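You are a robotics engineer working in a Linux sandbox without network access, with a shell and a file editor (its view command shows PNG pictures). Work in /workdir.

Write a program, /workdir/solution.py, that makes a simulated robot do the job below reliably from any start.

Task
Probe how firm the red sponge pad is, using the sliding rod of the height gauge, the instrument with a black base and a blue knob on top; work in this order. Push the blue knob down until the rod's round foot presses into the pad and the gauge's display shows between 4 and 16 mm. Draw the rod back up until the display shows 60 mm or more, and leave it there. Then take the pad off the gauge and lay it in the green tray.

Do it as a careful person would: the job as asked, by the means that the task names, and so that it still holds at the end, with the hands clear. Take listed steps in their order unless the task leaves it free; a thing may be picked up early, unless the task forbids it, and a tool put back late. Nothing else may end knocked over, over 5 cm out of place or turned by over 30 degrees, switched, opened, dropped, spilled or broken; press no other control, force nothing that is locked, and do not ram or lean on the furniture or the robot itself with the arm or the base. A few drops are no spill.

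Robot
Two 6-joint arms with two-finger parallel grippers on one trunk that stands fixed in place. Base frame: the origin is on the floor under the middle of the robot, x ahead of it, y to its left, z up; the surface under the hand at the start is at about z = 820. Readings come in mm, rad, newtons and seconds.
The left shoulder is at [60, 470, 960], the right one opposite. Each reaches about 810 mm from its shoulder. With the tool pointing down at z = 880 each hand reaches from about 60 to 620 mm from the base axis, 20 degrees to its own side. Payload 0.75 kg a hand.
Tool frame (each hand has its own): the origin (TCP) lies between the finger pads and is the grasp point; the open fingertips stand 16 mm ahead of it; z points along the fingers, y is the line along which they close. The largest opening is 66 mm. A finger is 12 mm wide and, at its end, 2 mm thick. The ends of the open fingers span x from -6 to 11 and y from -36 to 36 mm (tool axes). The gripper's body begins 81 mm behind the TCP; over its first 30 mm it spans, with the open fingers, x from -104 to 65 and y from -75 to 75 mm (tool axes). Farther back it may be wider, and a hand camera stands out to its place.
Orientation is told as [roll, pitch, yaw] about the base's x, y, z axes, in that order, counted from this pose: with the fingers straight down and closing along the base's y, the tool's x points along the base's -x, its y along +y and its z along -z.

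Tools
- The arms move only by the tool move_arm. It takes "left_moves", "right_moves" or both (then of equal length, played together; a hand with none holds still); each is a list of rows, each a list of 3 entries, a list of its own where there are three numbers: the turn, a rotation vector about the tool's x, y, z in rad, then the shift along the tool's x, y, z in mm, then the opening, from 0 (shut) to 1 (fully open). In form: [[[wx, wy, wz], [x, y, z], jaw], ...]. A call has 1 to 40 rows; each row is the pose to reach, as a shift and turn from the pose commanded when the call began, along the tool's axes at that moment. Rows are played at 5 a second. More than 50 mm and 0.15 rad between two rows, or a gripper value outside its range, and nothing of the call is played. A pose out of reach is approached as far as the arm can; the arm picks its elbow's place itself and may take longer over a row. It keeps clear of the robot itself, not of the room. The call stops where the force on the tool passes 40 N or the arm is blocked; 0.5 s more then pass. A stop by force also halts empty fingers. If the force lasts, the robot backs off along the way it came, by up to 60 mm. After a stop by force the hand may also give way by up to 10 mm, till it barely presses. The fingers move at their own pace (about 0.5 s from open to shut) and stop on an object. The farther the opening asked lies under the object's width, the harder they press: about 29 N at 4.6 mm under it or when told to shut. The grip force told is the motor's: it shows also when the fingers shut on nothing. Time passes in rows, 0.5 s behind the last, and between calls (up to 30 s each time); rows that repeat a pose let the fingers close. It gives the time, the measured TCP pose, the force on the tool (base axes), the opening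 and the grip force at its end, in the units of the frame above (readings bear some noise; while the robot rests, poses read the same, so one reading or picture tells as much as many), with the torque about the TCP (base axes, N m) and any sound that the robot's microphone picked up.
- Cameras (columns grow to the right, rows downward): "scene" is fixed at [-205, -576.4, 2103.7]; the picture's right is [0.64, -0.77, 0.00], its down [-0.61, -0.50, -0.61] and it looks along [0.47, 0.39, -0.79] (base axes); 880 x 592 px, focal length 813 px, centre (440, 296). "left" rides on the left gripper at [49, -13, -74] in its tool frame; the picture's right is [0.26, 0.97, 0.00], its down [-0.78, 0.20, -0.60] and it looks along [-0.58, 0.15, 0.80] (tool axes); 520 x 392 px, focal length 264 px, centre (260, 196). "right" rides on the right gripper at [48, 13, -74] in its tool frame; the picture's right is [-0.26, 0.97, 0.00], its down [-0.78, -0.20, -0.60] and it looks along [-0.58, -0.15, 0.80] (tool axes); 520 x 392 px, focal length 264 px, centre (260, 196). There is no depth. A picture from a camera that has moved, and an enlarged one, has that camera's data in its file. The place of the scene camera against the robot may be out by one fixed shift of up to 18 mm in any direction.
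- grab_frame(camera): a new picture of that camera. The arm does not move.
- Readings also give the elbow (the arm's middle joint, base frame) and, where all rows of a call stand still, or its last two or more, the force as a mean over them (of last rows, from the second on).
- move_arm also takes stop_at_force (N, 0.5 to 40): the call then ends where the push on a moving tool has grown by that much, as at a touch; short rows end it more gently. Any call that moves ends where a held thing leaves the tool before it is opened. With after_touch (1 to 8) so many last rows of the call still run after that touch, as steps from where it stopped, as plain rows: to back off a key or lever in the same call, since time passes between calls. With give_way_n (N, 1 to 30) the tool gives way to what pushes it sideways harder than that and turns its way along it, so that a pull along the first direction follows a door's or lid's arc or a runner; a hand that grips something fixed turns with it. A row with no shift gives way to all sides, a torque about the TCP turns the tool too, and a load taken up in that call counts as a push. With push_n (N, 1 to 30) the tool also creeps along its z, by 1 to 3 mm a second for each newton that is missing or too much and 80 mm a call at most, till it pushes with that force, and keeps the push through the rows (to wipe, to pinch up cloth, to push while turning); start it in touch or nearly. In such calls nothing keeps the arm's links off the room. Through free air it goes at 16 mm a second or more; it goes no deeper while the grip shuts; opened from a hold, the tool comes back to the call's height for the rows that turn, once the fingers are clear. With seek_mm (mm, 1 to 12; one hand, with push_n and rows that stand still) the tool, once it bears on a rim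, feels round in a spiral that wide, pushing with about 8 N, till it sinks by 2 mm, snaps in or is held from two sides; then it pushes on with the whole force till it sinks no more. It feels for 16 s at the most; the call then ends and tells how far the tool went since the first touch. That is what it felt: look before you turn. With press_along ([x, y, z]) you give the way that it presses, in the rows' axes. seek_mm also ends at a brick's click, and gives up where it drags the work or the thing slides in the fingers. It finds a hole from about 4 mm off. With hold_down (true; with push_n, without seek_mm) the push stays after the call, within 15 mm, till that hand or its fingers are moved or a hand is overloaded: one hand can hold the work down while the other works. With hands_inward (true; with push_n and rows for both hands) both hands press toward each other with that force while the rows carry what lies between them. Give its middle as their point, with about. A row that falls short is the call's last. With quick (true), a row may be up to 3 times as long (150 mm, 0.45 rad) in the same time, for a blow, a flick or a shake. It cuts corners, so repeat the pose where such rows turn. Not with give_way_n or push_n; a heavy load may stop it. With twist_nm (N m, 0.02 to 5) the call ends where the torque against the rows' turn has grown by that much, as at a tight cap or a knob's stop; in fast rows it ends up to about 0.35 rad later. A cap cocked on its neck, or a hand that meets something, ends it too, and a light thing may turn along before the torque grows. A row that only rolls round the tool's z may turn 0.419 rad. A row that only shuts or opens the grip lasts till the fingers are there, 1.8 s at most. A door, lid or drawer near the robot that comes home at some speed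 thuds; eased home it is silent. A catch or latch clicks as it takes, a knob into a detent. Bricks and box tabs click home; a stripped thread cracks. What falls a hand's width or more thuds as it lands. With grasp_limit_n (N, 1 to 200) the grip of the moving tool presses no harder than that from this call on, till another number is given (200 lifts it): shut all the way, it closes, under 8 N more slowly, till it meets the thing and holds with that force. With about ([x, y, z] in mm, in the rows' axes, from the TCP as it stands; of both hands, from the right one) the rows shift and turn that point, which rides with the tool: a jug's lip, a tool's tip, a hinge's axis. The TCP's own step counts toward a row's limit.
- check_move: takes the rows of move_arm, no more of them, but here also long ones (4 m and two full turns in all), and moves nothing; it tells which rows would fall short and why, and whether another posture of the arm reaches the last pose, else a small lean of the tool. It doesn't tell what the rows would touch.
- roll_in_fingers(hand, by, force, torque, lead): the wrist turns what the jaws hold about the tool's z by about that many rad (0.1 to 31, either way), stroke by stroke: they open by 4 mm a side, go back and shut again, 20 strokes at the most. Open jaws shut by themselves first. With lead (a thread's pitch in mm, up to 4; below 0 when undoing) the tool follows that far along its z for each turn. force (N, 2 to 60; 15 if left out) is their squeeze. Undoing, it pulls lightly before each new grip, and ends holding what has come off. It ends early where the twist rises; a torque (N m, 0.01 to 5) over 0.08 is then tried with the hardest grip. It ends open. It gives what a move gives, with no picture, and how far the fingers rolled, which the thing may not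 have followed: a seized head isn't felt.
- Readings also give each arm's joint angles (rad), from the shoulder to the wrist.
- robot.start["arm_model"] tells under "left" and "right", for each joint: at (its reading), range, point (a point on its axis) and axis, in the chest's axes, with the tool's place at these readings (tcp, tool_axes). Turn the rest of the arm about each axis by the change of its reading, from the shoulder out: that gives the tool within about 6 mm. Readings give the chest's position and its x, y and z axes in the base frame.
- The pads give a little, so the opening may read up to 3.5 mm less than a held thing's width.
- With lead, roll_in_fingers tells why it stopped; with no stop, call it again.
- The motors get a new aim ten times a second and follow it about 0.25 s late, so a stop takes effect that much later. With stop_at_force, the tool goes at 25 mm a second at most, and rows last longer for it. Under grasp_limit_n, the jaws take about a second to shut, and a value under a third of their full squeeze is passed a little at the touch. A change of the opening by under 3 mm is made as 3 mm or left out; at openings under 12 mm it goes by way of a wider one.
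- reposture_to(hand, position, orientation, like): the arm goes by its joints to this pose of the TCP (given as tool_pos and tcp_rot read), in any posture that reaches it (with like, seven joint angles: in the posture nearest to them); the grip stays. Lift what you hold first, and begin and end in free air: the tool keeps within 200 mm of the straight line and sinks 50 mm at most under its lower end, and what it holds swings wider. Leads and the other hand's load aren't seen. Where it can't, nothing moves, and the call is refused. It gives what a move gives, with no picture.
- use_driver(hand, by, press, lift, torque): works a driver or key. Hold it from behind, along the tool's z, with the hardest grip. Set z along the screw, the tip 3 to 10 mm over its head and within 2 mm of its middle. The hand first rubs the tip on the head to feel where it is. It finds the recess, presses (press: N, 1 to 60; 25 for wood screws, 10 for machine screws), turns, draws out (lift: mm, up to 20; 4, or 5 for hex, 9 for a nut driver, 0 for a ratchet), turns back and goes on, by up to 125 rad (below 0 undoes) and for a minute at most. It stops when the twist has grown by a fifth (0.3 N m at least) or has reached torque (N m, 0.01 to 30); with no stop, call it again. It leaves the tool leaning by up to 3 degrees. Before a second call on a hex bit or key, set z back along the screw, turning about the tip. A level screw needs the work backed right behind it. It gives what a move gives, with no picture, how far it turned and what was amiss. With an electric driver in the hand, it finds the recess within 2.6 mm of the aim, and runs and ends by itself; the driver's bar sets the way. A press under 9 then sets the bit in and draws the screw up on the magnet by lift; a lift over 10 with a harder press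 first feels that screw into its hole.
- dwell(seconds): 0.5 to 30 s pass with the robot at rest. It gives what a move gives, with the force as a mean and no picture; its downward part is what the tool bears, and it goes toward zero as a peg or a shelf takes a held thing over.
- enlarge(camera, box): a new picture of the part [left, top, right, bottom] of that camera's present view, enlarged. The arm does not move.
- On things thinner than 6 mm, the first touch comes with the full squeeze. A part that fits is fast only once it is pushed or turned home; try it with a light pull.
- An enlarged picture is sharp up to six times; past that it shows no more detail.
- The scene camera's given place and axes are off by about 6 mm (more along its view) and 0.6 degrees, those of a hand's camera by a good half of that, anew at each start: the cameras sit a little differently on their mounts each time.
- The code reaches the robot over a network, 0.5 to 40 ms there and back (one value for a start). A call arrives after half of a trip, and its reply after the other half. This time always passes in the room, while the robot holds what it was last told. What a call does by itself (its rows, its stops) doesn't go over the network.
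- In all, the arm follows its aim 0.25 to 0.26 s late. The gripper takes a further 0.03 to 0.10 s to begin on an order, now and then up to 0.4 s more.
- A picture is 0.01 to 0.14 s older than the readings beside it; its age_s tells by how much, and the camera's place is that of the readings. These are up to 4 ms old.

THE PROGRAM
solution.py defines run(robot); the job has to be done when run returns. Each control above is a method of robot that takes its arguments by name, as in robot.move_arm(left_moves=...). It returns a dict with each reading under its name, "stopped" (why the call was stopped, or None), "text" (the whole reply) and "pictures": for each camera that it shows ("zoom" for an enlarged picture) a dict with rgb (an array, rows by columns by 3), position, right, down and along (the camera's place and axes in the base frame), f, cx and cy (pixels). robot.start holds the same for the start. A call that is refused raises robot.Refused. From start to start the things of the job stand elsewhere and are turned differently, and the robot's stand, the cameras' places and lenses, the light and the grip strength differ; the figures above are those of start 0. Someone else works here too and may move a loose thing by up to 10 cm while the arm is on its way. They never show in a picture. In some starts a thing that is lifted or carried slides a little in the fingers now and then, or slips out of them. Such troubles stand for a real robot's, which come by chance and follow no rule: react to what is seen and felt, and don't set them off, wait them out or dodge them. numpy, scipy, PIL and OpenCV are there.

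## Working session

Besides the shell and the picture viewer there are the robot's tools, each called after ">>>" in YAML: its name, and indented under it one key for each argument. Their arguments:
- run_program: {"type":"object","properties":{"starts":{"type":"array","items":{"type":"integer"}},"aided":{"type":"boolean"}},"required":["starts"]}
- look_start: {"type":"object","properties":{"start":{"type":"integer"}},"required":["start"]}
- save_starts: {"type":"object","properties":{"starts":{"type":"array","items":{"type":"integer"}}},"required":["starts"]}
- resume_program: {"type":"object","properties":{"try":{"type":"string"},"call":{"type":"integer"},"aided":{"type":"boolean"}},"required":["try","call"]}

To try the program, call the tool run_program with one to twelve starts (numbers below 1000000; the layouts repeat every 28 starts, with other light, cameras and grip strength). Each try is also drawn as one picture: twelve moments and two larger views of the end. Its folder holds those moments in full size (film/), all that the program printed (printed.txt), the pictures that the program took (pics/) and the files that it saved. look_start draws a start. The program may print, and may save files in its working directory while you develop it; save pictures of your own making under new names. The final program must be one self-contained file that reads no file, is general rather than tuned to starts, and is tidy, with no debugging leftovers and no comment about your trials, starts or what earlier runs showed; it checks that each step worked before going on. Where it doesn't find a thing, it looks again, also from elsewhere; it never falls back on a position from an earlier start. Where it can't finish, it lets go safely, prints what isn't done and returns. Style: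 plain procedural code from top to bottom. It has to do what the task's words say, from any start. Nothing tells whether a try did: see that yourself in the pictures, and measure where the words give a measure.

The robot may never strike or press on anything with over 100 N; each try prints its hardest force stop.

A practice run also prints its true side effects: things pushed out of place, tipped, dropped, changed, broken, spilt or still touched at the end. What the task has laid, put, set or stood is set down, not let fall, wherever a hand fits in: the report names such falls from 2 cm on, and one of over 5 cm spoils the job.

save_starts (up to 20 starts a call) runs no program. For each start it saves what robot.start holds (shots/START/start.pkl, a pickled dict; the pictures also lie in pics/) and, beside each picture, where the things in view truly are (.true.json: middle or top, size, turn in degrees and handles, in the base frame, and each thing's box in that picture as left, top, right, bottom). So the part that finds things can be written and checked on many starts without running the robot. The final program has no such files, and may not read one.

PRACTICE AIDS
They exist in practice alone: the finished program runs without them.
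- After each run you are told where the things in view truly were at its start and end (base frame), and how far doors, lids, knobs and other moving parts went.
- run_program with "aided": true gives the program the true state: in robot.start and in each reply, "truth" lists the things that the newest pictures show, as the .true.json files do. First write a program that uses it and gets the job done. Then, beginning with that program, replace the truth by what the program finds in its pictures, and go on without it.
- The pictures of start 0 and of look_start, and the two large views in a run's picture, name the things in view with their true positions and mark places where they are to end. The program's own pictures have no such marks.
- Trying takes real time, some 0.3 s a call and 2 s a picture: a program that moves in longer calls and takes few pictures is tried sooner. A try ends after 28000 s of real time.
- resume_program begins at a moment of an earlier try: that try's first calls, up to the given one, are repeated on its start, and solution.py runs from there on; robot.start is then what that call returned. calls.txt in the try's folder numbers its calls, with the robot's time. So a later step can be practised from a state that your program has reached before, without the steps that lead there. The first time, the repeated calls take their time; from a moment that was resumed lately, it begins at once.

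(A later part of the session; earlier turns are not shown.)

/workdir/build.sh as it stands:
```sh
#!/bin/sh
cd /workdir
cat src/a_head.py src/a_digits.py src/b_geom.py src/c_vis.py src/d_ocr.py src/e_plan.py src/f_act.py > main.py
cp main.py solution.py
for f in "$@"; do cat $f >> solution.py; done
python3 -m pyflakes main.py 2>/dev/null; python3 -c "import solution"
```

>>> run_program:
  starts: [548820,560021,571222,582423,593624,604825,616026,627227,638400,649601,660802,672003]
  aided: false

```text
start 548820: the program ran to its end; ended at 79 s after 77 calls; force stops 0; side effects: none; picture: runs/049_start548820/film.png
truly, at the start (base frame, mm): gauge plunger middle [533.0, -210.0, 1026.0], slid to 1.3 (shut 0.0, open 70.0); scouring pad middle [513.0, -210.0, 868.0]; green tray top [313.0, 63.0, 823.0], turned 80.0 degrees
truly, at the end (base frame, mm): gauge plunger middle [533.0, -209.0, 1023.0], slid to 4.1 (shut 0.0, open 70.0); scouring pad middle [313.0, 97.0, 832.0]; green tray top [313.0, 63.0, 823.0], turned 80.0 degrees; steel flange middle [637.0, 325.0, 891.0], turned -90.0 degrees
truly, parts that move: gauge plunger slides from 0 (shut) to 70 (open) mm: 1.3 at the start, 1.3 to 57.4 on the way, 4.1 at the end; round table index button slides from 0 (shut) to 4 (open) mm: -0 at the start, -0 to -0 on the way, -0 at the end; round table power switch turns from 0 (shut) to 90 (open) degrees: 0 at the start, 0 to 0 on the way, 0 at the end
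Rod pressed down: the display shows 12.6 mm.
The rod is up: the display shows 65.9 mm.
The pad lies in the tray.
The rod is up: the display shows 65.9 mm.
Done.

start 560021: the program ran to its end; ended at 114 s after 107 calls; force stops 0; side effects: none; picture: runs/049_start560021/film.png
truly, at the start (base frame, mm): gauge plunger middle [583.0, -210.0, 1026.0], slid to 1.3 (shut 0.0, open 70.0); scouring pad middle [563.0, -210.0, 868.0]; green tray top [418.0, 220.0, 823.0], turned 34.0 degrees; green tray middle [418.0, 220.0, 840.0], turned 34.0 degrees
truly, at the end (base frame, mm): gauge plunger middle [583.0, -210.0, 1024.0], slid to 3.0 (shut 0.0, open 70.0); scouring pad middle [390.0, 201.0, 832.0]; green tray top [415.0, 222.0, 823.0], turned 34.0 degrees; green tray middle [415.0, 222.0, 840.0], turned 34.0 degrees
truly, parts that move: gauge plunger slides from 0 (shut) to 70 (open) mm: 1.3 at the start, 1.3 to 56.7 on the way, 3 at the end; round table index button slides from 0 (shut) to 4 (open) mm: -0 at the start, -0 to -0 on the way, -0 at the end; round table power switch turns from 0 (shut) to 90 (open) degrees: 0 at the start, 0 to 0 on the way, 0 at the end; scale power button slides from 0 (shut) to 4 (open) mm: -0 at the start, -0 to -0 on the way, -0 at the end; small round table turns from 0 (shut) to 360 (open) degrees: -0 at the start, -0 to -0 on the way, -0 at the end
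Rod pressed down: the display shows 13.3 mm.
The rod is up: the display shows 67.0 mm.
The pad lies in the tray.
The rod is up: the display shows 67.0 mm.
Done.

start 571222: the program ran to its end; ended at 154 s after 137 calls; force stops 0; side effects: none; picture: runs/049_start571222/film.png
truly, at the start (base frame, mm): gauge plunger middle [533.0, -210.0, 1026.0], slid to 1.3 (shut 0.0, open 70.0); scouring pad middle [513.0, -210.0, 868.0]; green tray top [332.0, 183.0, 823.0], turned 2.0 degrees; green tray middle [332.0, 183.0, 840.0], turned 2.0 degrees
truly, at the end (base frame, mm): gauge plunger middle [533.0, -208.0, 1023.0], slid to 4.9 (shut 0.0, open 70.0); scouring pad middle [354.0, 196.0, 832.0]; green tray top [332.0, 183.0, 823.0], turned 2.0 degrees; green tray middle [332.0, 183.0, 840.0], turned 2.0 degrees; steel flange middle [637.0, 325.0, 891.0], turned -90.0 degrees
truly, parts that move: gauge plunger slides from 0 (shut) to 70 (open) mm: 1.3 at the start, 1.3 to 56.7 on the way, 4.9 at the end; round table index button slides from 0 (shut) to 4 (open) mm: -0 at the start, -0 to -0 on the way, -0 at the end; round table power switch turns from 0 (shut) to 90 (open) degrees: 0 at the start, 0 to 0 on the way, 0 at the end; upper bench drawer slides from 0 (shut) to 360 (open) mm: 0 at the start, 0 to 0 on the way, 0 at the end
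Rod pressed down: the display shows 13.3 mm.
The rod is up: the display shows 65.1 mm.
The pad is slipping; putting it down for a new hold.
Trying to lay the pad in the tray: the pad is not in the fingers.
The pad is slipping; putting it down for a new hold.
Trying to lay the pad in the tray: the pad is not in the fingers.
The pad lies in the tray.
The rod is up: the display shows 65.1 mm.
Done.

start 582423: the program ran to its end; ended at 105 s after 103 calls; force stops 0; side effects: none; picture: runs/049_start582423/film.png
truly, at the start (base frame, mm): gauge plunger middle [533.0, -210.0, 1026.0], slid to 1.3 (shut 0.0, open 70.0); scouring pad middle [513.0, -210.0, 868.0]; green tray top [378.0, 205.0, 823.0], turned 39.0 degrees; green tray middle [378.0, 205.0, 840.0], turned 39.0 degrees
truly, at the end (base frame, mm): gauge plunger middle [533.0, -207.0, 1023.0], slid to 4.0 (shut 0.0, open 70.0); scouring pad middle [358.0, 188.0, 832.0]; green tray top [378.0, 205.0, 823.0], turned 39.0 degrees; green tray middle [378.0, 205.0, 840.0], turned 39.0 degrees; steel flange middle [637.0, 325.0, 891.0], turned -90.0 degrees
truly, parts that move: gauge plunger slides from 0 (shut) to 70 (open) mm: 1.3 at the start, 1.3 to 57.3 on the way, 4 at the end; round table index button slides from 0 (shut) to 4 (open) mm: -0 at the start, -0 to -0 on the way, -0 at the end; round table power switch turns from 0 (shut) to 90 (open) degrees: 0 at the start, 0 to 0 on the way, 0 at the end; small round table turns from 0 (shut) to 360 (open) degrees: -0 at the start, -0 to -0 on the way, -0 at the end
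Rod pressed down: the display shows 12.7 mm.
The rod is up: the display shows 66.0 mm.
The pad lies in the tray.
The rod is up: the display shows 66.0 mm.
Done.

start 593624: the program ran to its end; ended at 107 s after 104 calls; force stops 0; side effects: none; picture: runs/049_start593624/film.png
truly, at the start (base frame, mm): gauge plunger middle [533.0, -210.0, 1026.0], slid to 1.3 (shut 0.0, open 70.0); scouring pad middle [513.0, -210.0, 868.0]; green tray top [385.0, 225.0, 823.0], turned -77.0 degrees; green tray middle [385.0, 225.0, 840.0], turned -77.0 degrees
truly, at the end (base frame, mm): gauge plunger middle [533.0, -209.0, 1024.0], slid to 3.6 (shut 0.0, open 70.0); scouring pad middle [403.0, 201.0, 832.0]; green tray top [382.0, 228.0, 823.0], turned -77.0 degrees; green tray middle [382.0, 228.0, 840.0], turned -77.0 degrees; steel flange middle [637.0, 325.0, 891.0], turned -90.0 degrees
truly, parts that move: gauge plunger slides from 0 (shut) to 70 (open) mm: 1.3 at the start, 1.3 to 57.1 on the way, 3.6 at the end; round table index button slides from 0 (shut) to 4 (open) mm: -0 at the start, -0 to -0 on the way, -0 at the end; round table power switch turns from 0 (shut) to 90 (open) degrees: 0 at the start, 0 to 0 on the way, 0 at the end; scale power button slides from 0 (shut) to 4 (open) mm: -0 at the start, -0 to -0 on the way, -0 at the end; small round table turns from 0 (shut) to 360 (open) degrees: -0 at the start, -0 to -0 on the way, -0 at the end
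Rod pressed down: the display shows 12.9 mm.
The rod is up: the display shows 66.4 mm.
The pad lies in the tray.
The rod is up: the display shows 66.4 mm.
Done.

start 604825: the program ran to its end; ended at 109 s after 100 calls; force stops 0; side effects: none; picture: runs/049_start604825/film.png
truly, at the start (base frame, mm): gauge plunger middle [533.0, -260.0, 1026.0], slid to 1.3 (shut 0.0, open 70.0); scouring pad middle [513.0, -260.0, 868.0]; green tray top [390.0, 129.0, 823.0], turned 63.0 degrees; height gauge middle [560.0, -260.0, 960.0], turned -90.0 degrees
truly, at the end (base frame, mm): gauge plunger middle [533.0, -259.0, 1025.0], slid to 1.9 (shut 0.0, open 70.0); scouring pad middle [363.0, 114.0, 832.0]; green tray top [390.0, 129.0, 823.0], turned 63.0 degrees; height gauge middle [560.0, -259.0, 960.0], turned -90.0 degrees
truly, parts that move: gauge plunger slides from 0 (shut) to 70 (open) mm: 1.3 at the start, 1.3 to 56.8 on the way, 1.9 at the end; round table index button slides from 0 (shut) to 4 (open) mm: -0 at the start, -0 to -0 on the way, -0 at the end; round table power switch turns from 0 (shut) to 90 (open) degrees: 0 at the start, 0 to 0 on the way, 0 at the end; upper bench drawer slides from 0 (shut) to 360 (open) mm: 0 at the start, 0 to 0 on the way, 0 at the end; small round table turns from 0 (shut) to 360 (open) degrees: -0 at the start, -0 to -0 on the way, -0 at the end
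Rod pressed down: the display shows 13.2 mm.
The rod is up: the display shows 68.1 mm.
Trying to lay the pad in the tray: the pad is not in the fingers.
The pad lies in the tray.
The rod is up: the display shows 68.1 mm.
Done.

start 616026: the program ran to its end; ended at 75 s after 72 calls; force stops 0; side effects: none; picture: runs/049_start616026/film.png
truly, at the start (base frame, mm): gauge plunger middle [533.0, -210.0, 1026.0], slid to 1.3 (shut 0.0, open 70.0); scouring pad middle [513.0, -210.0, 868.0]; green tray top [349.0, 1.0, 823.0], turned -171.0 degrees
truly, at the end (base frame, mm): gauge plunger middle [533.0, -208.0, 1021.0], slid to 6.2 (shut 0.0, open 70.0); scouring pad middle [312.0, 4.0, 832.0]; green tray top [349.0, 1.0, 823.0], turned -171.0 degrees; steel flange middle [637.0, 325.0, 891.0], turned -90.0 degrees
truly, parts that move: gauge plunger slides from 0 (shut) to 70 (open) mm: 1.3 at the start, 1.3 to 57.7 on the way, 6.2 at the end; round table index button slides from 0 (shut) to 4 (open) mm: -0 at the start, -0 to -0 on the way, -0 at the end; round table power switch turns from 0 (shut) to 90 (open) degrees: 0 at the start, 0 to 0 on the way, 0 at the end
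Rod pressed down: the display shows 12.3 mm.
The rod is up: the display shows 63.8 mm.
The pad lies in the tray.
The rod is up: the display shows 63.8 mm.
Done.

start 627227: the program ran to its end; ended at 79 s after 78 calls; force stops 0; side effects: none; picture: runs/049_start627227/film.png
truly, at the start (base frame, mm): gauge plunger middle [583.0, -210.0, 1026.0], slid to 1.3 (shut 0.0, open 70.0); scouring pad middle [563.0, -210.0, 868.0]; green tray top [398.0, 62.0, 823.0], turned 113.0 degrees
truly, at the end (base frame, mm): gauge plunger middle [583.0, -210.0, 1022.0], slid to 5.8 (shut 0.0, open 70.0); scouring pad middle [400.0, 87.0, 832.0]; green tray top [398.0, 62.0, 823.0], turned 113.0 degrees
truly, parts that move: gauge plunger slides from 0 (shut) to 70 (open) mm: 1.3 at the start, 1.3 to 57.8 on the way, 5.8 at the end; round table index button slides from 0 (shut) to 4 (open) mm: -0 at the start, -0 to -0 on the way, -0 at the end; round table power switch turns from 0 (shut) to 90 (open) degrees: 0 at the start, 0 to 0 on the way, 0 at the end
Rod pressed down: the display shows 12.2 mm.
The rod is up: the display shows 64.2 mm.
The pad lies in the tray.
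The rod is up: the display shows 64.2 mm.
Done.

start 638400: the program ran to its end; ended at 80 s after 76 calls; force stops 0; side effects: none; picture: runs/049_start638400/film.png
truly, at the start (base frame, mm): gauge plunger middle [533.0, -260.0, 1026.0], slid to 1.3 (shut 0.0, open 70.0); scouring pad middle [513.0, -260.0, 868.0]; green tray top [386.0, -3.0, 823.0], turned 85.0 degrees; height gauge middle [560.0, -260.0, 960.0], turned -90.0 degrees
truly, at the end (base frame, mm): gauge plunger middle [533.0, -260.0, 1024.0], slid to 3.2 (shut 0.0, open 70.0); scouring pad middle [395.0, 32.0, 832.0]; green tray top [386.0, -3.0, 823.0], turned 85.0 degrees; height gauge middle [560.0, -260.0, 960.0], turned -90.0 degrees
truly, parts that move: gauge plunger slides from 0 (shut) to 70 (open) mm: 1.3 at the start, 1.3 to 57 on the way, 3.2 at the end; round table index button slides from 0 (shut) to 4 (open) mm: -0 at the start, -0 to -0 on the way, -0 at the end; round table power switch turns from 0 (shut) to 90 (open) degrees: 0 at the start, 0 to 0 on the way, 0 at the end; scale power button slides from 0 (shut) to 4 (open) mm: -0 at the start, -0 to -0 on the way, -0 at the end
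Rod pressed down: the display shows 13.0 mm.
The rod is up: the display shows 66.8 mm.
The pad lies in the tray.
The rod is up: the display shows 66.8 mm.
Done.

start 649601: the program ran to its end; ended at 132 s after 127 calls; force stops 1, the hardest at 40 N; side effects: none; picture: runs/049_start649601/film.png
truly, at the start (base frame, mm): gauge plunger middle [533.0, -210.0, 1026.0], slid to 1.3 (shut 0.0, open 70.0); scouring pad middle [513.0, -210.0, 868.0]; green tray top [357.0, 209.0, 823.0], turned -8.0 degrees; green tray middle [357.0, 209.0, 840.0], turned -8.0 degrees
truly, at the end (base frame, mm): gauge plunger middle [533.0, -209.0, 1024.0], slid to 3.1 (shut 0.0, open 70.0); scouring pad middle [388.0, 213.0, 832.0]; green tray top [354.0, 212.0, 823.0], turned -7.0 degrees; green tray middle [354.0, 212.0, 840.0], turned -7.0 degrees; steel flange middle [637.0, 325.0, 891.0], turned -90.0 degrees
truly, parts that move: gauge plunger slides from 0 (shut) to 70 (open) mm: 1.3 at the start, 1.3 to 56.7 on the way, 3.1 at the end; round table index button slides from 0 (shut) to 4 (open) mm: -0 at the start, -0 to -0 on the way, -0 at the end; round table power switch turns from 0 (shut) to 90 (open) degrees: 0 at the start, 0 to 0 on the way, 0 at the end; scale power button slides from 0 (shut) to 4 (open) mm: -0 at the start, -0 to -0 on the way, -0 at the end; small round table turns from 0 (shut) to 360 (open) degrees: -0 at the start, -0 to -0 on the way, -0 at the end
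Rod pressed down: the display shows 13.3 mm.
The rod is up: the display shows 66.9 mm.
Trying to lay the pad in the tray: the left arm stopped in row 1 (left hand): the force on the tool passed its limit at 40 N (the readings are from after the stop); the commanded pose is now the measured one.
The pad lies in the tray.
The rod is up: the display shows 66.9 mm.
Done.

start 660802: the program ran to its end; ended at 84 s after 77 calls; force stops 0; side effects: none; picture: runs/049_start660802/film.png
truly, at the start (base frame, mm): gauge plunger middle [533.0, -210.0, 1026.0], slid to 1.3 (shut 0.0, open 70.0); scouring pad middle [513.0, -210.0, 868.0]; green tray top [329.0, 198.0, 823.0], turned -88.0 degrees; green tray middle [329.0, 198.0, 840.0], turned -88.0 degrees
truly, at the end (base frame, mm): gauge plunger middle [533.0, -210.0, 1024.0], slid to 3.9 (shut 0.0, open 70.0); scouring pad middle [326.0, 215.0, 832.0]; green tray top [329.0, 198.0, 823.0], turned -88.0 degrees; green tray middle [329.0, 198.0, 840.0], turned -88.0 degrees; steel flange middle [637.0, 325.0, 891.0], turned -90.0 degrees
truly, parts that move: gauge plunger slides from 0 (shut) to 70 (open) mm: 1.3 at the start, 1.3 to 57.1 on the way, 3.9 at the end; round table index button slides from 0 (shut) to 4 (open) mm: -0 at the start, -0 to -0 on the way, -0 at the end; round table power switch turns from 0 (shut) to 90 (open) degrees: 0 at the start, 0 to 0 on the way, 0 at the end; scale tare button slides from 0 (shut) to 4 (open) mm: -0 at the start, -0 to -0 on the way, -0 at the end
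Rod pressed down: the display shows 12.9 mm.
The rod is up: the display shows 66.2 mm.
The pad lies in the tray.
The rod is up: the display shows 66.1 mm.
Done.

start 672003: the program ran to its end; ended at 128 s after 117 calls; force stops 0; side effects: none; picture: runs/049_start672003/film.png
truly, at the start (base frame, mm): gauge plunger middle [583.0, -210.0, 1026.0], slid to 1.3 (shut 0.0, open 70.0); scouring pad middle [563.0, -210.0, 868.0]; green tray top [424.0, 207.0, 823.0], turned 45.0 degrees; green tray middle [424.0, 207.0, 840.0], turned 45.0 degrees
truly, at the end (base frame, mm): gauge plunger middle [583.0, -210.0, 1023.0], slid to 4.5 (shut 0.0, open 70.0); scouring pad middle [414.0, 200.0, 832.0]; green tray top [421.0, 209.0, 823.0], turned 45.0 degrees; green tray middle [421.0, 209.0, 840.0], turned 45.0 degrees
truly, parts that move: gauge plunger slides from 0 (shut) to 70 (open) mm: 1.3 at the start, 1.3 to 57.1 on the way, 4.5 at the end; round table index button slides from 0 (shut) to 4 (open) mm: -0 at the start, -0 to -0 on the way, -0 at the end; round table power switch turns from 0 (shut) to 90 (open) degrees: 0 at the start, 0 to 0 on the way, 0 at the end; scale power button slides from 0 (shut) to 4 (open) mm: -0 at the start, -0 to -0 on the way, -0 at the end; small round table turns from 0 (shut) to 360 (open) degrees: -0 at the start, -0 to -0 on the way, -0 at the end
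Rod pressed down: the display shows 12.9 mm.
The rod is up: the display shows 65.6 mm.
The pad lies in the tray.
The rod is up: the display shows 65.5 mm.
Done.
```

View /workdir/runs/049_start649601/film.png

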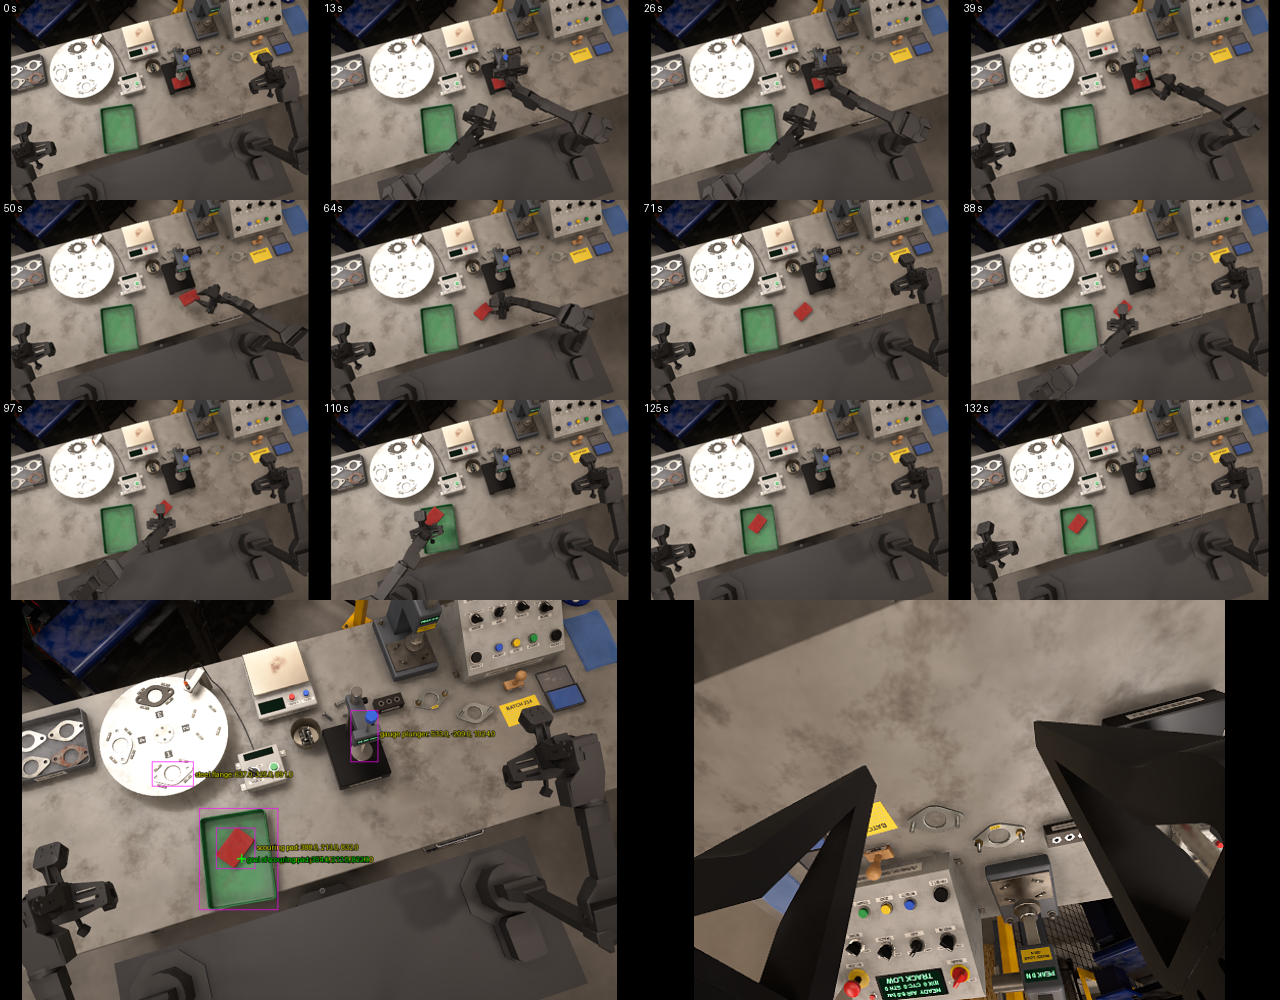

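```bash
cd /workdir && ls runs/049_start649601 runs/049_start649601/pics && cut -c1-200 runs/049_start649601/calls.txt | sed -n 55,130p
```

```text
runs/049_start649601:
calls.txt
film
film.png
pics
printed.txt
solution.py

runs/049_start649601/pics:
000_left.json
000_left.png
000_right.json
000_right.png
000_scene.json
000_scene.png
001_scene.json
001_scene.png
003_zoom.json
003_zoom.png
006_right.json
006_right.png
009_right.json
009_right.png
011_right.json
011_right.png
017_zoom.json
017_zoom.png
019_zoom.json
019_zoom.png
021_zoom.json
021_zoom.png
023_zoom.json
023_zoom.png
026_zoom.json
026_zoom.png
028_zoom.json
028_zoom.png
030_zoom.json
030_zoom.png
032_zoom.json
032_zoom.png
037_zoom.json
037_zoom.png
041_scene.json
041_scene.png
044_right.json
044_right.png
047_right.json
047_right.png
049_right.json
049_right.png
061_right.json
061_right.png
064_scene.json
064_scene.png
065_right.json
065_right.png
085_scene.json
085_scene.png
088_left.json
088_left.png
091_left.json
091_left.png
093_left.json
093_left.png
106_scene.json
106_scene.png
109_left.json
109_left.png
112_left.json
112_left.png
114_left.json
114_left.png
123_left.json
123_left.png
126_scene.json
126_scene.png
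127_left.json
127_left.png
143_scene.json
143_scene.png
145_zoom.json
145_zoom.png
55 52.8 s move_arm
56 52.8 s grab_frame
57 52.8 s grab_frame
58 54.3 s move_arm
59 55.2 s move_arm
60 56.2 s move_arm
61 57.0 s move_arm
62 58.7 s move_arm
63 59.4 s move_arm
64 60.1 s move_arm
65 60.9 s move_arm
66 62.2 s move_arm
67 63.0 s move_arm
68 63.7 s move_arm
69 64.4 s move_arm
70 65.9 s move_arm
71 66.8 s move_arm
72 68.0 s move_arm
73 70.7 s move_arm
74 70.7 s grab_frame
75 74.4 s move_arm
76 75.3 s move_arm
77 75.3 s grab_frame
78 76.5 s move_arm
79 76.5 s grab_frame
80 77.5 s move_arm
81 77.5 s grab_frame
82 78.5 s move_arm
83 79.4 s move_arm
84 81.2 s move_arm
85 82.7 s move_arm
86 83.4 s move_arm
87 84.9 s move_arm
88 85.9 s move_arm
89 86.8 s move_arm
90 87.9 s move_arm
91 91.2 s move_arm
92 91.2 s grab_frame
93 95.1 s move_arm
94 96.0 s move_arm
95 96.0 s grab_frame
96 97.3 s move_arm
97 97.3 s grab_frame
98 98.3 s move_arm
99 98.3 s grab_frame
100 99.3 s move_arm
101 100.2 s move_arm
102 102.0 s move_arm
103 103.4 s move_arm
104 104.6 s move_arm
105 106.3 s move_arm
106 107.1 s move_arm
107 107.1 s grab_frame
108 110.2 s move_arm
109 110.2 s grab_frame
110 110.2 s grab_frame
111 111.6 s move_arm
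112 112.5 s move_arm
113 113.4 s move_arm
114 114.1 s move_arm
115 115.8 s move_arm
116 116.6 s move_arm
117 117.3 s move_arm
118 118.0 s move_arm
119 118.7 s move_arm
120 120.6 s move_arm
121 121.6 s move_arm
122 122.7 s move_arm
123 124.8 s move_arm
124 124.8 s grab_frame
125 128.5 s move_arm
126 128.5 s enlarge
127 131.9 s move_arm
```

```bash
cd /workdir && cp solution.py dev/clean_049.py && cat src/z_debug.py && ./build.sh src/z_debug.py
```

```text
import pickle as _pk
np.set_printoptions(suppress=True, precision=1, linewidth=220)
_T = {}; _L = []
def _wrap(name, after):
    f = globals()[name]
    def g(*a, **k):
        try:
            r = f(*a, **k)
        except Trouble as e:
            after(None, *a, **k); print('   !!', name, e); raise
        after(r, *a, **k)
        if name in ('refine_pad', 'refine_knob', 'display_value', 'hand_picture'): _L.append((name, _T['n'], a if name != 'hand_picture' else (a[1], tool_pose(*a)), k, r, _T.get('scouring pad')))
        return r
    globals()[name] = g
def _ypr(R): return Rotation.from_matrix(R).as_euler('xyz', degrees=True)
def _m(r, job, hand, pose, step=0, rest=0):
    p, R = tool_pose(job, hand); d = job.readings
    print(f" [{_T['n']}] t={d['time']:.1f}", hand[0], 'to', pose[0], 'err', p - pose[0], np.degrees(Rotation.from_matrix(R @ pose[1].T).as_rotvec()), 'F', d[hand + '_wrist_force'], 'w', d[hand + '_grip_width'], d[hand + '_grasp_force'], 'j', np.degrees(d[hand + '_joint angles'])[4:].round(), (d['stopped'] or '')[:90], [l[:120] for l in d['text'].split('\n') if 'reach' in l or 'sound' in l or 'hear' in l] or '')
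_wrap('move', _m)
_wrap('touch_down', lambda r, job, hand, t=None: (print('   touch', t), _m(r, job, hand, tool_pose(job, hand))))
_fs = fit_shape
def fit_shape(*a, **k):
    r = _fs(*a, **k); _T.setdefault('sh', []).append(round(float(r[1]), 2)); return r
def _sh():
    return _T.pop('sh', [])
def _tp():
    t = _T.get('scouring pad'); return '' if not t else f"TRUE {t['centre']} {[c[2] for c in t.get('corners', [])]}"
_wrap('refine_pad', lambda r, pic, pad, on_gauge, roughly=False: print(f" [{_T['n']}]   pad", r[0][0], r[0][0] - pad[0], _ypr(r[0][1]), round(r[1], 2), _sh() and '', _tp()))
_wrap('refine_knob', lambda r, pic, k: print(f" [{_T['n']}]   knob", r, None if r is None else r - k, _sh()))
_wrap('find_lying', lambda r, pic, c, s, z, least: print(f" [{_T['n']}]   find", c, r and (r[0], round(heading(r[1][:, 0]), 1)), max(_sh(), default=None)))
_wrap('find_gauge', lambda r, pic, c: print(f" [{_T['n']}]   gauge", r and (r[0], round(heading(r[1][:, 0]), 1))))
_wrap('display_value', lambda r, pic, g: print(f" [{_T['n']}]   display", r))
_wrap('calibrate_camera', lambda r, pic, t, h: print('   cam', h, r[0]['position'], r[1]))
_wrap('choose_pinch', lambda r, *a: print('   pinch', r))
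_wrap('check_hold', lambda r, job: print(f" [{_T['n']}]   hold", job.holder, 'offset', job.offset.get(job.holder), _tp()))
def _sp(r, job, hand, pinch, centres, room_at):
    if r is None: print('   spot none'); return
    t = pinch_pose(*r)
    print('   spot', r[0][0], 'yaw', round(heading(r[0][1][:, 0])), 'dip', r[1][2], 'room', room_at(r[0][0][None], r[0][1]), 'gap', round(float(clearance(job, t, 830))), 'strain', round(float(strain(hand, t)), 1))
_wrap('choose_spot', _sp)
_wrap('tray_has_moved', lambda r, *a: print(f" [{_T['n']}]   tray moved", r))
_wrap('choose_sweep', lambda r, job, c: print('   sweep', c, r and (r[0], r[1][:, 2], r[2][-1] + r[1] @ FINGERTIP, r[3][2] + r[1] @ FINGERTIP, r[3][-1] + r[1] @ FINGERTIP)))
_wrap('hand_picture', lambda *a: 0)
class _R:
    def __init__(s, r): s.r = r; s.start = r.start; s.Refused = r.Refused; _T['n'] = 0
    def __getattr__(s, n):
        def f(**k):
            r = getattr(s.r, n)(**k); _T['n'] += 1
            for t in r.get('truth', []) if r.get('pictures') else []: _T[t['name']] = t
            return r
        return f
_run = run
def run(robot):
    import io, contextlib
    out = io.StringIO()
    try:
        with contextlib.redirect_stdout(out): _run(_R(robot))
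    finally:
        open('trace.txt', 'w').write(out.getvalue()); _pk.dump(_L, open('log.pkl', 'wb'))
        print('\n'.join(l for l in out.getvalue().split('\n') if not l.startswith(' ')))
_wrap('sag_of', lambda r, job: print(f" [{_T['n']}]   sag", r, _tp()))
```

>>> run_program:
  starts: [649601,571222,604825]
  aided: false

```text
start 649601: the program ran to its end; ended at 114 s after 110 calls; force stops 0; side effects: none; picture: runs/050_start649601/film.png
truly, at the start (base frame, mm): gauge plunger middle [533.0, -210.0, 1026.0], slid to 1.3 (shut 0.0, open 70.0); scouring pad middle [513.0, -210.0, 868.0]; green tray top [357.0, 209.0, 823.0], turned -8.0 degrees; green tray middle [357.0, 209.0, 840.0], turned -8.0 degrees
truly, at the end (base frame, mm): gauge plunger middle [533.0, -210.0, 1024.0], slid to 3.3 (shut 0.0, open 70.0); scouring pad middle [387.0, 215.0, 832.0]; green tray top [354.0, 211.0, 823.0], turned -7.0 degrees; green tray middle [354.0, 211.0, 840.0], turned -7.0 degrees; steel flange middle [637.0, 325.0, 891.0], turned -90.0 degrees
truly, parts that move: gauge plunger slides from 0 (shut) to 70 (open) mm: 1.3 at the start, 1.3 to 57.5 on the way, 3.3 at the end; round table index button slides from 0 (shut) to 4 (open) mm: -0 at the start, -0 to -0 on the way, -0 at the end; round table power switch turns from 0 (shut) to 90 (open) degrees: 0 at the start, 0 to 0 on the way, 0 at the end; small round table turns from 0 (shut) to 360 (open) degrees: -0 at the start, -0 to -0 on the way, -0 at the end
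Rod pressed down: the display shows 12.5 mm.
The rod is up: the display shows 66.7 mm.
The pad lies in the tray.
The rod is up: the display shows 66.7 mm.
Done.

start 571222: the program ran to its end; ended at 118 s after 110 calls; force stops 0; side effects: none; picture: runs/050_start571222/film.png
truly, at the start (base frame, mm): gauge plunger middle [533.0, -210.0, 1026.0], slid to 1.3 (shut 0.0, open 70.0); scouring pad middle [513.0, -210.0, 868.0]; green tray top [332.0, 183.0, 823.0], turned 2.0 degrees; green tray middle [332.0, 183.0, 840.0], turned 2.0 degrees
truly, at the end (base frame, mm): gauge plunger middle [533.0, -208.0, 1022.0], slid to 5.3 (shut 0.0, open 70.0); scouring pad middle [355.0, 191.0, 832.0]; green tray top [332.0, 183.0, 823.0], turned 2.0 degrees; green tray middle [332.0, 183.0, 840.0], turned 2.0 degrees; steel flange middle [637.0, 325.0, 891.0], turned -90.0 degrees
truly, parts that move: gauge plunger slides from 0 (shut) to 70 (open) mm: 1.3 at the start, 1.3 to 56.6 on the way, 5.3 at the end; round table index button slides from 0 (shut) to 4 (open) mm: -0 at the start, -0 to -0 on the way, -0 at the end; round table power switch turns from 0 (shut) to 90 (open) degrees: 0 at the start, 0 to 0 on the way, 0 at the end; upper bench drawer slides from 0 (shut) to 360 (open) mm: 0 at the start, 0 to 0 on the way, 0 at the end; small round table turns from 0 (shut) to 360 (open) degrees: -0 at the start, -0 to -0 on the way, -0 at the end
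Rod pressed down: the display shows 13.4 mm.
The rod is up: the display shows 64.7 mm.
The pad is slipping; putting it down for a new hold.
Trying to lay the pad in the tray: the pad is not in the fingers.
The pad lies in the tray.
The rod is up: the display shows 64.7 mm.
Done.

start 604825: the program ran to its end; ended at 83 s after 79 calls; force stops 0; side effects: none; picture: runs/050_start604825/film.png
truly, at the start (base frame, mm): gauge plunger middle [533.0, -260.0, 1026.0], slid to 1.3 (shut 0.0, open 70.0); scouring pad middle [513.0, -260.0, 868.0]; green tray top [390.0, 129.0, 823.0], turned 63.0 degrees; height gauge middle [560.0, -260.0, 960.0], turned -90.0 degrees
truly, at the end (base frame, mm): gauge plunger middle [533.0, -260.0, 1024.0], slid to 3.6 (shut 0.0, open 70.0); scouring pad middle [361.0, 128.0, 832.0]; green tray top [390.0, 129.0, 823.0], turned 63.0 degrees; height gauge middle [560.0, -260.0, 960.0], turned -90.0 degrees
truly, parts that move: gauge plunger slides from 0 (shut) to 70 (open) mm: 1.3 at the start, 1.3 to 57.5 on the way, 3.6 at the end; round table index button slides from 0 (shut) to 4 (open) mm: -0 at the start, -0 to -0 on the way, -0 at the end; round table power switch turns from 0 (shut) to 90 (open) degrees: 0 at the start, 0 to 0 on the way, 0 at the end; small round table turns from 0 (shut) to 360 (open) degrees: -0 at the start, -0 to -0 on the way, -0 at the end
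Rod pressed down: the display shows 12.5 mm.
The rod is up: the display shows 66.4 mm.
The pad lies in the tray.
The rod is up: the display shows 66.4 mm.
Done.
```

```bash
cd /workdir && ls runs/050_start649601 && wc -l runs/050_start649601/solution.py solution.py runs/049_start649601/solution.py; cat dev/tr.sh
```

```text
calls.txt
film
film.png
log.pkl
pics
printed.txt
solution.py
trace.txt
  1219 runs/050_start649601/solution.py
  1219 solution.py
  1156 runs/049_start649601/solution.py
  3594 total
#!/bin/sh
# tr.sh RUN FROM TO
awk -v a=$2 -v b=$3 '{ if (match($0,/^ \[[0-9]+\]/)) { n=substr($0,3,RLENGTH-3)+0 } if (n>=a && n<=b) print }' runs/$1/trace.txt | sed 's/np.float64//g; s/array//g; s/  */ /g; s/ j \[.*\] *$//' | cut -c1-${4:-175}
```

```bash
cd /workdir && dev/tr.sh 050_start649601 72 112 200; echo; dev/tr.sh 050_start571222 34 75 200
```

```text
 [72] t=69.0 r to [ 369.1 -170.3 947.2] err [2.8 3.1 8. ] [ 1. -0.9 0.3] F [10.4, 8.1, -2.5] w 66.0 0.0
 [73] t=71.7 r to [ 300.6 -469.7 1157.9] err [-8.4 -2.9 1.9] [ 1.1 -0.8 0.5] F [-8.7, 0.8, -11.2] w 66.0 0.0
 [74] gauge (([ 544.2, -199.7, 820. ]), (-0.2))
 [74] find green (([365. , 222.9, 840. ]), (172.5)) 1.0
 [74] find red (([386.9, -43.4, 848. ]), (121.5)) 1.0
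 [74] find red (([390.4, -44.8, 828. ]), (121.4)) 1.0
 pinch ('left', (([29. , 13. , -4.5]), (-135.0), 65))
 [75] t=75.5 l to [268.1 -3.6 959.9] err [ 1. 4.7 -4.1] [ 0.9 -0.2 0.1] F [-3.7, 16.4, -3.4] w 66.0 0.1
 [76] t=76.4 l to [300.2 -11.3 909.9] err [-2.1 -1.2 -0.8] [ 0.3 -0.2 0.2] F [-6.2, 16.7, 0.4] w 66.0 0.1
 [77] pad [392. -47.5 827. ] [ 1.6 -2.8 -1. ] [ -3.1 -1.9 120.9] 0.92 
 [78] t=77.6 l to [327. -20.3 881.1] err [ 0.4 -2.8 0.1] [-0.4 0.5 -0.4] F [-7.8, 18.6, -0.9] w 66.0 0.1
 [79] pad [390.1 -48.9 827.9] [-1.9 -1.4 0.9] [ -3. -2. 120.8] 0.88 
 [80] t=78.6 l to [338.7 -25. 862.1] err [ 0.1 0.9 -1.1] [ 0.4 -0.1 -0.1] F [-8.8, 17.6, 2.2] w 66.0 0.0
 [81] pad [389.1 -50.1 827.6] [-1. -1.1 -0.3] [ -3. -2. 120.8] 0.85 
 [82] t=79.7 l to [347.4 -28.6 847.8] err [ 0.8 -0.1 1.1] [ 0.1 -0.1 0.1] F [-8.2, 17.6, 2.6] w 66.0 0.0
 [83] t=80.6 l to [361. -32. 844.8] err [ 1. -1.8 0.7] [-0.3 -0.4 -0. ] F [-9.2, 21.6, 1.6] w 66.0 0.1
 touch None
 [84] t=82.3 l to [362.9 -35.3 838.9] err [0. 0. 0.] [0. 0. 0.] F [-5.6, 7.6, 12.0] w 66.0 0.0
 [85] t=83.7 l to [362.9 -35.3 838.9] err [ 1.3 1. -0.1] [ 0.3 -0.3 -0.1] F [-2.5, 5.1, -0.1] w 47.7 1.8 j [-27. 58. 64.] stopped in row 1 (left hand): the held thing left the tool; the commanded pose
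 [86] t=85.6 l to [364.2 -34.3 838.8] err [0. 0. 0.1] [-0. 0.2 0.1] F [-3.2, 7.3, -0.6] w 34.8 1.7
 [86] hold left offset [0. 0. 0.] 
 [87] t=87.4 l to [359.2 -31.2 976.5] err [ -1.9 -0.1 -19.6] [ 1.5 0.4 -0.3] F [-0.2, 0.0, -7.0] w 32.3 2.1
 [88] t=88.1 l to [359.2 -31.2 976.5] err [-0.7 0.3 -0.2] [0.3 0.1 0.1] F [-0.5, -1.0, -8.0] w 32.3 2.2
 [88] hold left offset [-1.3 -5.3 -0.4] 
 [89] sag 50 
 spot [394.8 219. 831. ] yaw 126 dip 65 room [30.5] gap 25 strain 3.6
 [90] t=91.4 l to [362.1 230.2 976.5] err [ 1.4 -3.1 7.4] [-1.9 -0.2 -0.2] F [9.7, -10.5, -0.2] w 32.3 2.3
 [91] t=92.1 l to [362.1 230.2 976.5] err [1.1 1.7 4.9] [-0.9 -0.2 0.4] F [6.2, -4.3, 1.1] w 32.3 1.2
 [91] hold left offset [-1.3 -5.3 -0.4] 
 [92] tray moved False
 [93] sag 55 
 [94] t=93.5 l to [394.8 225. 910.3] err [ 0.6 -0.2 6.9] [-0.5 -0.8 -0.2] F [1.5, -2.7, 5.5] w 32.3 2.0
 [95] t=94.4 l to [377.5 227.7 891.8] err [2.4 1.4 0.6] [ 0.1 -0.1 0.1] F [1.4, -0.8, 6.3] w 32.3 2.2
 [96] t=95.3 l to [362.1 230.2 870.5] err [-0.3 -0.2 -0.2] [-0.2 0.1 0.1] F [1.6, -0.5, 6.6] w 32.3 1.9
 [96] hold left offset [-1.3 -5.3 -0.4] 
 [97] t=96.1 l to [362.1 230.2 852.5] err [-0.4 -0.1 -0.3] [0. 0.2 0. ] F [1.2, -0.2, 5.0] w 32.3 2.3
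 touch None
 [98] t=97.8 l to [362.4 230. 843. ] err [0. 0. 0.] [0. 0. 0.] F [1.8, -1.7, 6.4] w 32.3 1.7
 [99] t=98.5 l to [362.4 230. 849. ] err [-1.4 1. -6.8] [ 0.4 0.3 -0.5] F [5.8, -2.9, -1.6] w 32.1 1.4
 [100] t=99.3 l to [361. 231. 848.2] err [-3. 2.1 -5.9] [0.6 0.7 0.4] F [5.7, -4.2, -7.8] w 32.1 1.9
 [101] t=100.0 l to [358. 233.1 848.3] err [-1.6 1.8 -1.9] [0.3 0.4 0.1] F [3.0, -1.3, -9.0] w 32.3 2.2
 [102] t=100.8 l to [356.4 234.9 852.4] err [-1.1 1.2 -1.4] [ 0.1 0.1 -0. ] F [0.5, 1.6, -10.5] w 32.3 2.3
 [103] t=102.3 l to [355.3 236.1 851. ] err [ 0.1 -0.8 1.1] [ 0.1 0.1 -0.3] F [0.5, 0.3, -9.9] w 66.0 0.1
 [104] t=103.2 l to [355.4 235.3 880.1] err [ 0.3 -0.2 -1.5] [ 0.1 -0.1 -0.1] F [-0.2, 0.6, -8.8] w 66.0 0.2
 [105] t=104.3 l to [316.3 239. 970.4] err [ 1.1 1.1 -1. ] [-0.3 -0.4 0.3] F [1.9, 0.1, -8.4] w 66.0 0.1
 [106] t=106.4 l to [ 300.4 470.2 1158.4] err [-5.4 -1.9 4.1] [-1.3 -0.9 -0.3] F [-8.6, -0.2, -9.7] w 66.0 0.1
 [107] gauge (([ 544.2, -199.7, 820. ]), (-0.0))
 [107] find green (([362.3, 224.9, 840. ]), (172.7)) 1.0
 [107] find red (([393.5, 225.9, 848. ]), (129.0)) 1.0
 [107] find red (([396.6, 228.6, 831. ]), (129.0)) 1.0
The pad lies in the tray.
 [108] t=110.2 l to [ 354.3 -49.9 1074.6] err [ 4.2 7.2 -2.7] [1. 0.6 0.4] F [-5.5, 16.7, -3.7] w 66.0 0.0
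 [109] display 66.7
The rod is up: the display shows 66.7 mm.
 [110] t=113.6 l to [ 300.4 470.2 1158.4] err [ 0.2 -4.1 -4.6] [-1.3 -0.7 -0.7] F [-8.4, 1.2, -10.2] w 66.0 0.1
Done.

 [34] gauge (([ 554. , -221.9, 820. ]), (-1.0))
 [34] find green (([346.7, 170.9, 840. ]), (2.3)) 0.9
 [34] find red (([ 540.2, -228.2, 848. ]), (89.2)) 0.78
 [34] find red (([ 534.5, -224.7, 868. ]), (89.5)) 0.78
 pinch ('right', (([-29. , 13. , -4.5]), (-45.0), 40))
 [35] t=34.2 r to [ 429.4 -319.3 996.8] err [-5.1 -2.5 4.1] [-0.4 0.2 -0.1] F [1.1, -2.5, 6.5] w 65.9 0.0
 [36] t=35.1 r to [ 453. -296.2 946.8] err [-2.6 -0.8 -2.3] [-0.5 0.4 0.2] F [-10.3, -3.3, 0.7] w 65.9 0.1
 [37] pad [ 517.9 -217.3 870.8] [ 0.1 -0.8 2.8] [-0.2 0.1 87.2] 0.99 
 [38] t=36.4 r to [ 469.2 -276.8 921.6] err [ 1.5 2.7 -2. ] [0.2 0.1 0. ] F [-10.5, -5.1, 2.8] w 65.9 0.1
 [39] pad [ 516.9 -218.4 869.4] [-1. -1.2 -1.4] [ 0.1 0.4 87.3] 1.0 
 [40] t=37.4 r to [ 478.6 -268.5 900.5] err [ 1. -0.7 -1.6] [ 0.2 0. -0.4] F [-10.2, -5.7, 3.3] w 65.9 0.2
 [41] pad [ 516.4 -219. 868.8] [-0.5 -0.6 -0.6] [ 0.4 0.3 87.1] 0.85 
 [42] t=38.5 r to [ 485.4 -262.3 883.9] err [ 0.7 0.5 -1.8] [-0.2 -0.1 -0.1] F [-10.8, -5.3, 4.5] w 65.9 0.1
 [43] t=39.4 r to [ 498. -250.9 879.9] err [-0.1 0.1 1.8] [ 0.1 0. -0.2] F [-10.9, -6.4, 3.9] w 65.9 0.1
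 [44] t=40.9 r to [ 497.9 -250.8 881.7] err [1.6 1.3 2.2] [ 0.1 -0.4 0.3] F [-5.4, 0.4, 5.6] w 48.6 0.9
 [45] t=43.1 r to [ 499.5 -249.5 883.9] err [0.5 0.1 0.3] [ 0.1 -0.1 -0.1] F [-2.3, -0.3, 4.7] w 32.3 2.5
 [45] hold right offset [-16.7 8.1 -0. ] 
 [46] t=44.0 r to [ 481.5 -269.2 905.6] err [ -0.5 1.2 -12.1] [-0.5 1.7 -0.2] F [11.6, 5.0, -6.9] w 32.0 1.7
 [47] t=44.7 r to [ 481.5 -269.2 905.6] err [-1. -0.4 0. ] [-0.2 0.1 0.4] F [12.8, 5.3, -5.6] w 32.0 2.4
 [47] hold right offset [-18.1 5.6 0.8] 
 [48] t=46.2 r to [ 381.9 -253.2 929.6] err [ 4.9 -2.3 2.9] [ 0.2 -0.8 -0.5] F [11.4, 3.9, -5.1] w 31.7 0.8
 [48] hold right offset [-18.1 5.6 0.8] 
 [49] t=47.1 r to [ 381.9 -253.2 974.6] err [-4.3 -1.7 -5.8] [-0.1 0.8 -0.1] F [1.3, 0.7, -8.6] w 31.7 0.5
 [50] hold right offset [-18.1 5.6 0.8] 
 [51] sag 80 
 spot [ 394.1 -199.6 828. ] yaw 100 dip 45 room [42.3] gap 24 strain 2.5
The pad is slipping; putting it down for a new hold.
 [52] sag 80 
 [53] t=49.7 r to [ 395.3 -185.9 919.3] err [-2.7 -0.1 10.7] [ 0.7 -1.1 0. ] F [-8.3, -7.9, 1.7] w 31.7 1.3
 [54] t=50.6 r to [ 381.9 -205.2 906.2] err [4.9 4.6 7.6] [ 0.3 -1.1 0.3] F [1.0, 1.6, 5.2] w 31.7 0.9
 [55] t=51.5 r to [ 371.9 -219.6 887.8] err [ 1.8 -0.4 -2.2] [-0.1 -0.3 0. ] F [0.4, 3.2, 5.7] w 31.4 0.1
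 [56] t=52.4 r to [ 363.1 -232.4 866.4] err [-1.6 -0.3 -0.4] [-0.3 0.3 0. ] F [1.1, 2.2, 4.8] w 31.4 0.1
 [58] t=54.9 r to [ 361.5 -233.1 865.1] err [-0.2 0.1 0. ] [0.2 0.1 0. ] F [-0.2, 1.6, 5.4] w 26.2 0.0
 [60] t=57.4 r to [ 361.1 -233.1 864.9] err [-0.9 -0.1 -0.7] [-0.1 0.2 0.2] F [-3.6, -0.5, 3.1] w 19.2 0.0
 [62] t=59.9 r to [ 360.3 -233.3 864.1] err [ 0. -0.1 -0.1] [ 0. 0.1 -0.3] F [1.0, 1.2, 3.3] w 13.4 0.1
 [63] hold None offset None 
 !! check_hold the pad is not in the fingers
Trying to lay the pad in the tray: the pad is not in the fingers.
 [64] t=62.7 r to [ 360.2 -233.5 863.9] err [-0.3 0.1 -0.2] [ 0. -0. 0.1] F [-4.4, 1.1, 3.9] w 65.9 0.1
 [65] t=63.6 r to [ 359.9 -233.4 891.7] err [ -3.3 -2.2 -13.3] [-0.5 1.8 -0.5] F [0.7, -2.0, -7.7] w 65.9 0.0
 [66] t=64.3 r to [ 359.9 -233.4 891.7] err [ 0.5 -0.3 -0.5] [-0.4 0.1 0.2] F [0.6, 0.4, -7.4] w 65.9 0.0
 [67] t=65.4 r to [ 321.1 -291.8 962.5] err [4. 5.7 6. ] [ 0.8 -1.2 0.2] F [9.9, 5.2, -2.4] w 65.9 0.0
 [68] t=67.7 r to [ 300.6 -469.8 1158.6] err [-10.5 -2.6 -1.2] [ 0.7 -0.8 0.3] F [-7.2, 1.3, -8.8] w 65.9 0.0
 [69] gauge (([ 554. , -221.9, 820. ]), (-1.0))
 [69] find green (([346.7, 170.9, 840. ]), (2.3)) 0.9
 [69] find red (([ 393.4, -159.2, 848. ]), (107.9)) 1.0
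 [69] find red (([ 396.9, -161.5, 828. ]), (107.9)) 1.0
 pinch ('left', (([29. , 13. , -4.5]), (-135.0), 40))
 [70] t=71.9 l to [281.8 -89.9 956.8] err [ 1. 6.8 -8.9] [ 1.4 0.3 -0. ] F [-2.8, 17.6, 1.4] w 65.9 0.0
 [71] t=72.8 l to [ 311.2 -104.9 906.8] err [-1.5 -3.1 2.8] [ 0. 0.1 -0.1] F [-5.0, 19.2, 2.5] w 65.9 0.0
 [72] pad [ 374.9 -158.1 835.9] [-22. 3.4 7.9] [ -4.2 -1.2 103.3] 1.0 
 [73] t=76.6 l to [ 300.1 470. 1158.1] err [-3. 0.1 -9.7] [-1.7 -0.4 -0.3] F [-8.7, 0.2, -10.5] w 65.9 0.0
 [74] gauge (([ 554. , -221.9, 820. ]), (-1.0))
 [74] find green (([346.6, 170.9, 840. ]), (2.3)) 0.88
 [74] find red (([ 393.4, -159.2, 848. ]), (107.9)) 1.0
 [74] find red (([ 396.9, -161.5, 828. ]), (107.9)) 1.0
 pinch ('left', (([29. , 13. , -4.5]), (-135.0), 40))
 [75] t=80.8 l to [259.7 -86.5 964.7] err [ 6.2 9.6 -5.4] [1.4 0.4 0.5] F [-2.8, 16.8, -0.4] w 65.9 0.0
```

```bash
cd /workdir && cat > solution.py <<'EOF'
def run(robot):
    s = robot.start
    print(s['text'][:1500])
    print({k: s[k] for k in s if k.startswith('left_') or k in ('time', 'stopped')})
    robot.grab_frame(camera='left')
    robot.enlarge(camera='scene', box=[240, 270, 420, 420])
EOF
```

```text
(no output)
```

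>>> resume_program:
  try: "049_start649601"
  call: 120

```text
start 649601: the program ran to its end; ended at 121 s after 2 calls; force stops 1, the hardest at 40 N; side effects: none; picture: runs/051_start649601/film.png
truly, at the start (base frame, mm): gauge plunger middle [533.0, -210.0, 1026.0], slid to 1.3 (shut 0.0, open 70.0); scouring pad middle [513.0, -210.0, 868.0]; green tray top [357.0, 209.0, 823.0], turned -8.0 degrees; green tray middle [357.0, 209.0, 840.0], turned -8.0 degrees
truly, at the end (base frame, mm): gauge plunger middle [533.0, -209.0, 1024.0], slid to 3.1 (shut 0.0, open 70.0); scouring pad middle [388.0, 213.0, 832.0]; green tray top [354.0, 212.0, 823.0], turned -7.0 degrees; green tray middle [354.0, 212.0, 840.0], turned -7.0 degrees; round table power switch middle [581.0, 102.0, 872.0], turned to 0.0 degrees (shut 0.0, open 90.0); round table index button middle [581.0, 41.0, 865.0], slid to -0.0 (shut 0.0, open 4.0); steel flange middle [637.0, 325.0, 891.0], turned -90.0 degrees; stud middle [638.0, -80.0, 831.0], turned 175.0 degrees; small round table middle [765.0, 325.0, 882.0], turned to -0.0 degrees (shut 0.0, open 360.0); stud middle [661.0, -75.0, 840.0], turned -87.0 degrees; stud middle [653.0, -80.0, 831.0], turned -5.0 degrees; steel cup middle [660.0, -80.0, 845.0], turned -90.0 degrees; stud middle [649.0, -89.0, 841.0], turned 88.0 degrees; stud middle [667.0, -80.0, 831.0], turned 175.0 degrees
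truly, parts that move: gauge plunger slides from 0 (shut) to 70 (open) mm: 1.3 at the start, 1.3 to 56.7 on the way, 3.1 at the end; round table index button slides from 0 (shut) to 4 (open) mm: -0 at the start, -0 to -0 on the way, -0 at the end; round table power switch turns from 0 (shut) to 90 (open) degrees: 0 at the start, 0 to 0 on the way, 0 at the end; scale power button slides from 0 (shut) to 4 (open) mm: -0 at the start, -0 to -0 on the way, -0 at the end; small round table turns from 0 (shut) to 360 (open) degrees: -0 at the start, -0 to -0 on the way, -0 at the end
time: 120.6
left_tool_pos: [356.1, 233.9, 851.7]
left_tcp_rot: [0.023, -0.405, -0.171]
left_wrist_force: [0.2, 0.9, -9.3]
left_mean force: [-0.25, 1.28, -9.46]
left_torque: [-0.25, -0.14, -0.13]
left_grip_width: 66.0
left_grasp_force: 0.1
left_joint angles: [0.806, 0.148, 0.0, 2.211, -0.525, 0.525, 1.065]
left_elbow: [130.9, 396.1, 1248.1]
right_tool_pos: [294.9, -474.5, 1162.9]
right_tcp_rot: [0.014, -0.003, 0.0]
right_wrist_force: [0.0, -0.3, -0.3]
right_mean force: [-0.48, -0.22, -0.23]
right_torque: [-0.02, -0.01, 0.03]
right_grip_width: 66.0
right_grasp_force: 0.1
right_joint angles: [-0.031, -0.354, 0.0, 1.583, 0.014, 1.911, -0.028]
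right_elbow: [11.8, -469.1, 1262.0]
left joints allow a turn about the tool's z of: [4.014, -1.92]
chest position: [0.0, 0.1, 960.0]
chest axes: [[1.0, 0.0, 0.0], [0.0, 1.0, 0.0], [0.0, 0.0, 1.0]]
stops so far: 1, the hardest at 40 N
{'stopped': None, 'time': 120.6, 'left_tool_pos': [356.1, 233.9, 851.7], 'left_tcp_rot': [0.023, -0.405, -0.171], 'left_wrist_force': [0.2, 0.9, -9.3], 'left_mean force': [-0.25, 1.28, -9.46], 'left_torque': [-0.25, -0.14, -0.13], 'left_grip_width': 66.0, 'left_grasp_force': 0.1, 'left_joint angles': [0.806, 0.148, 0.0, 2.211, -0.525, 0.525, 1.065], 'left_elbow': [130.9, 396.1, 1248.1]}
```

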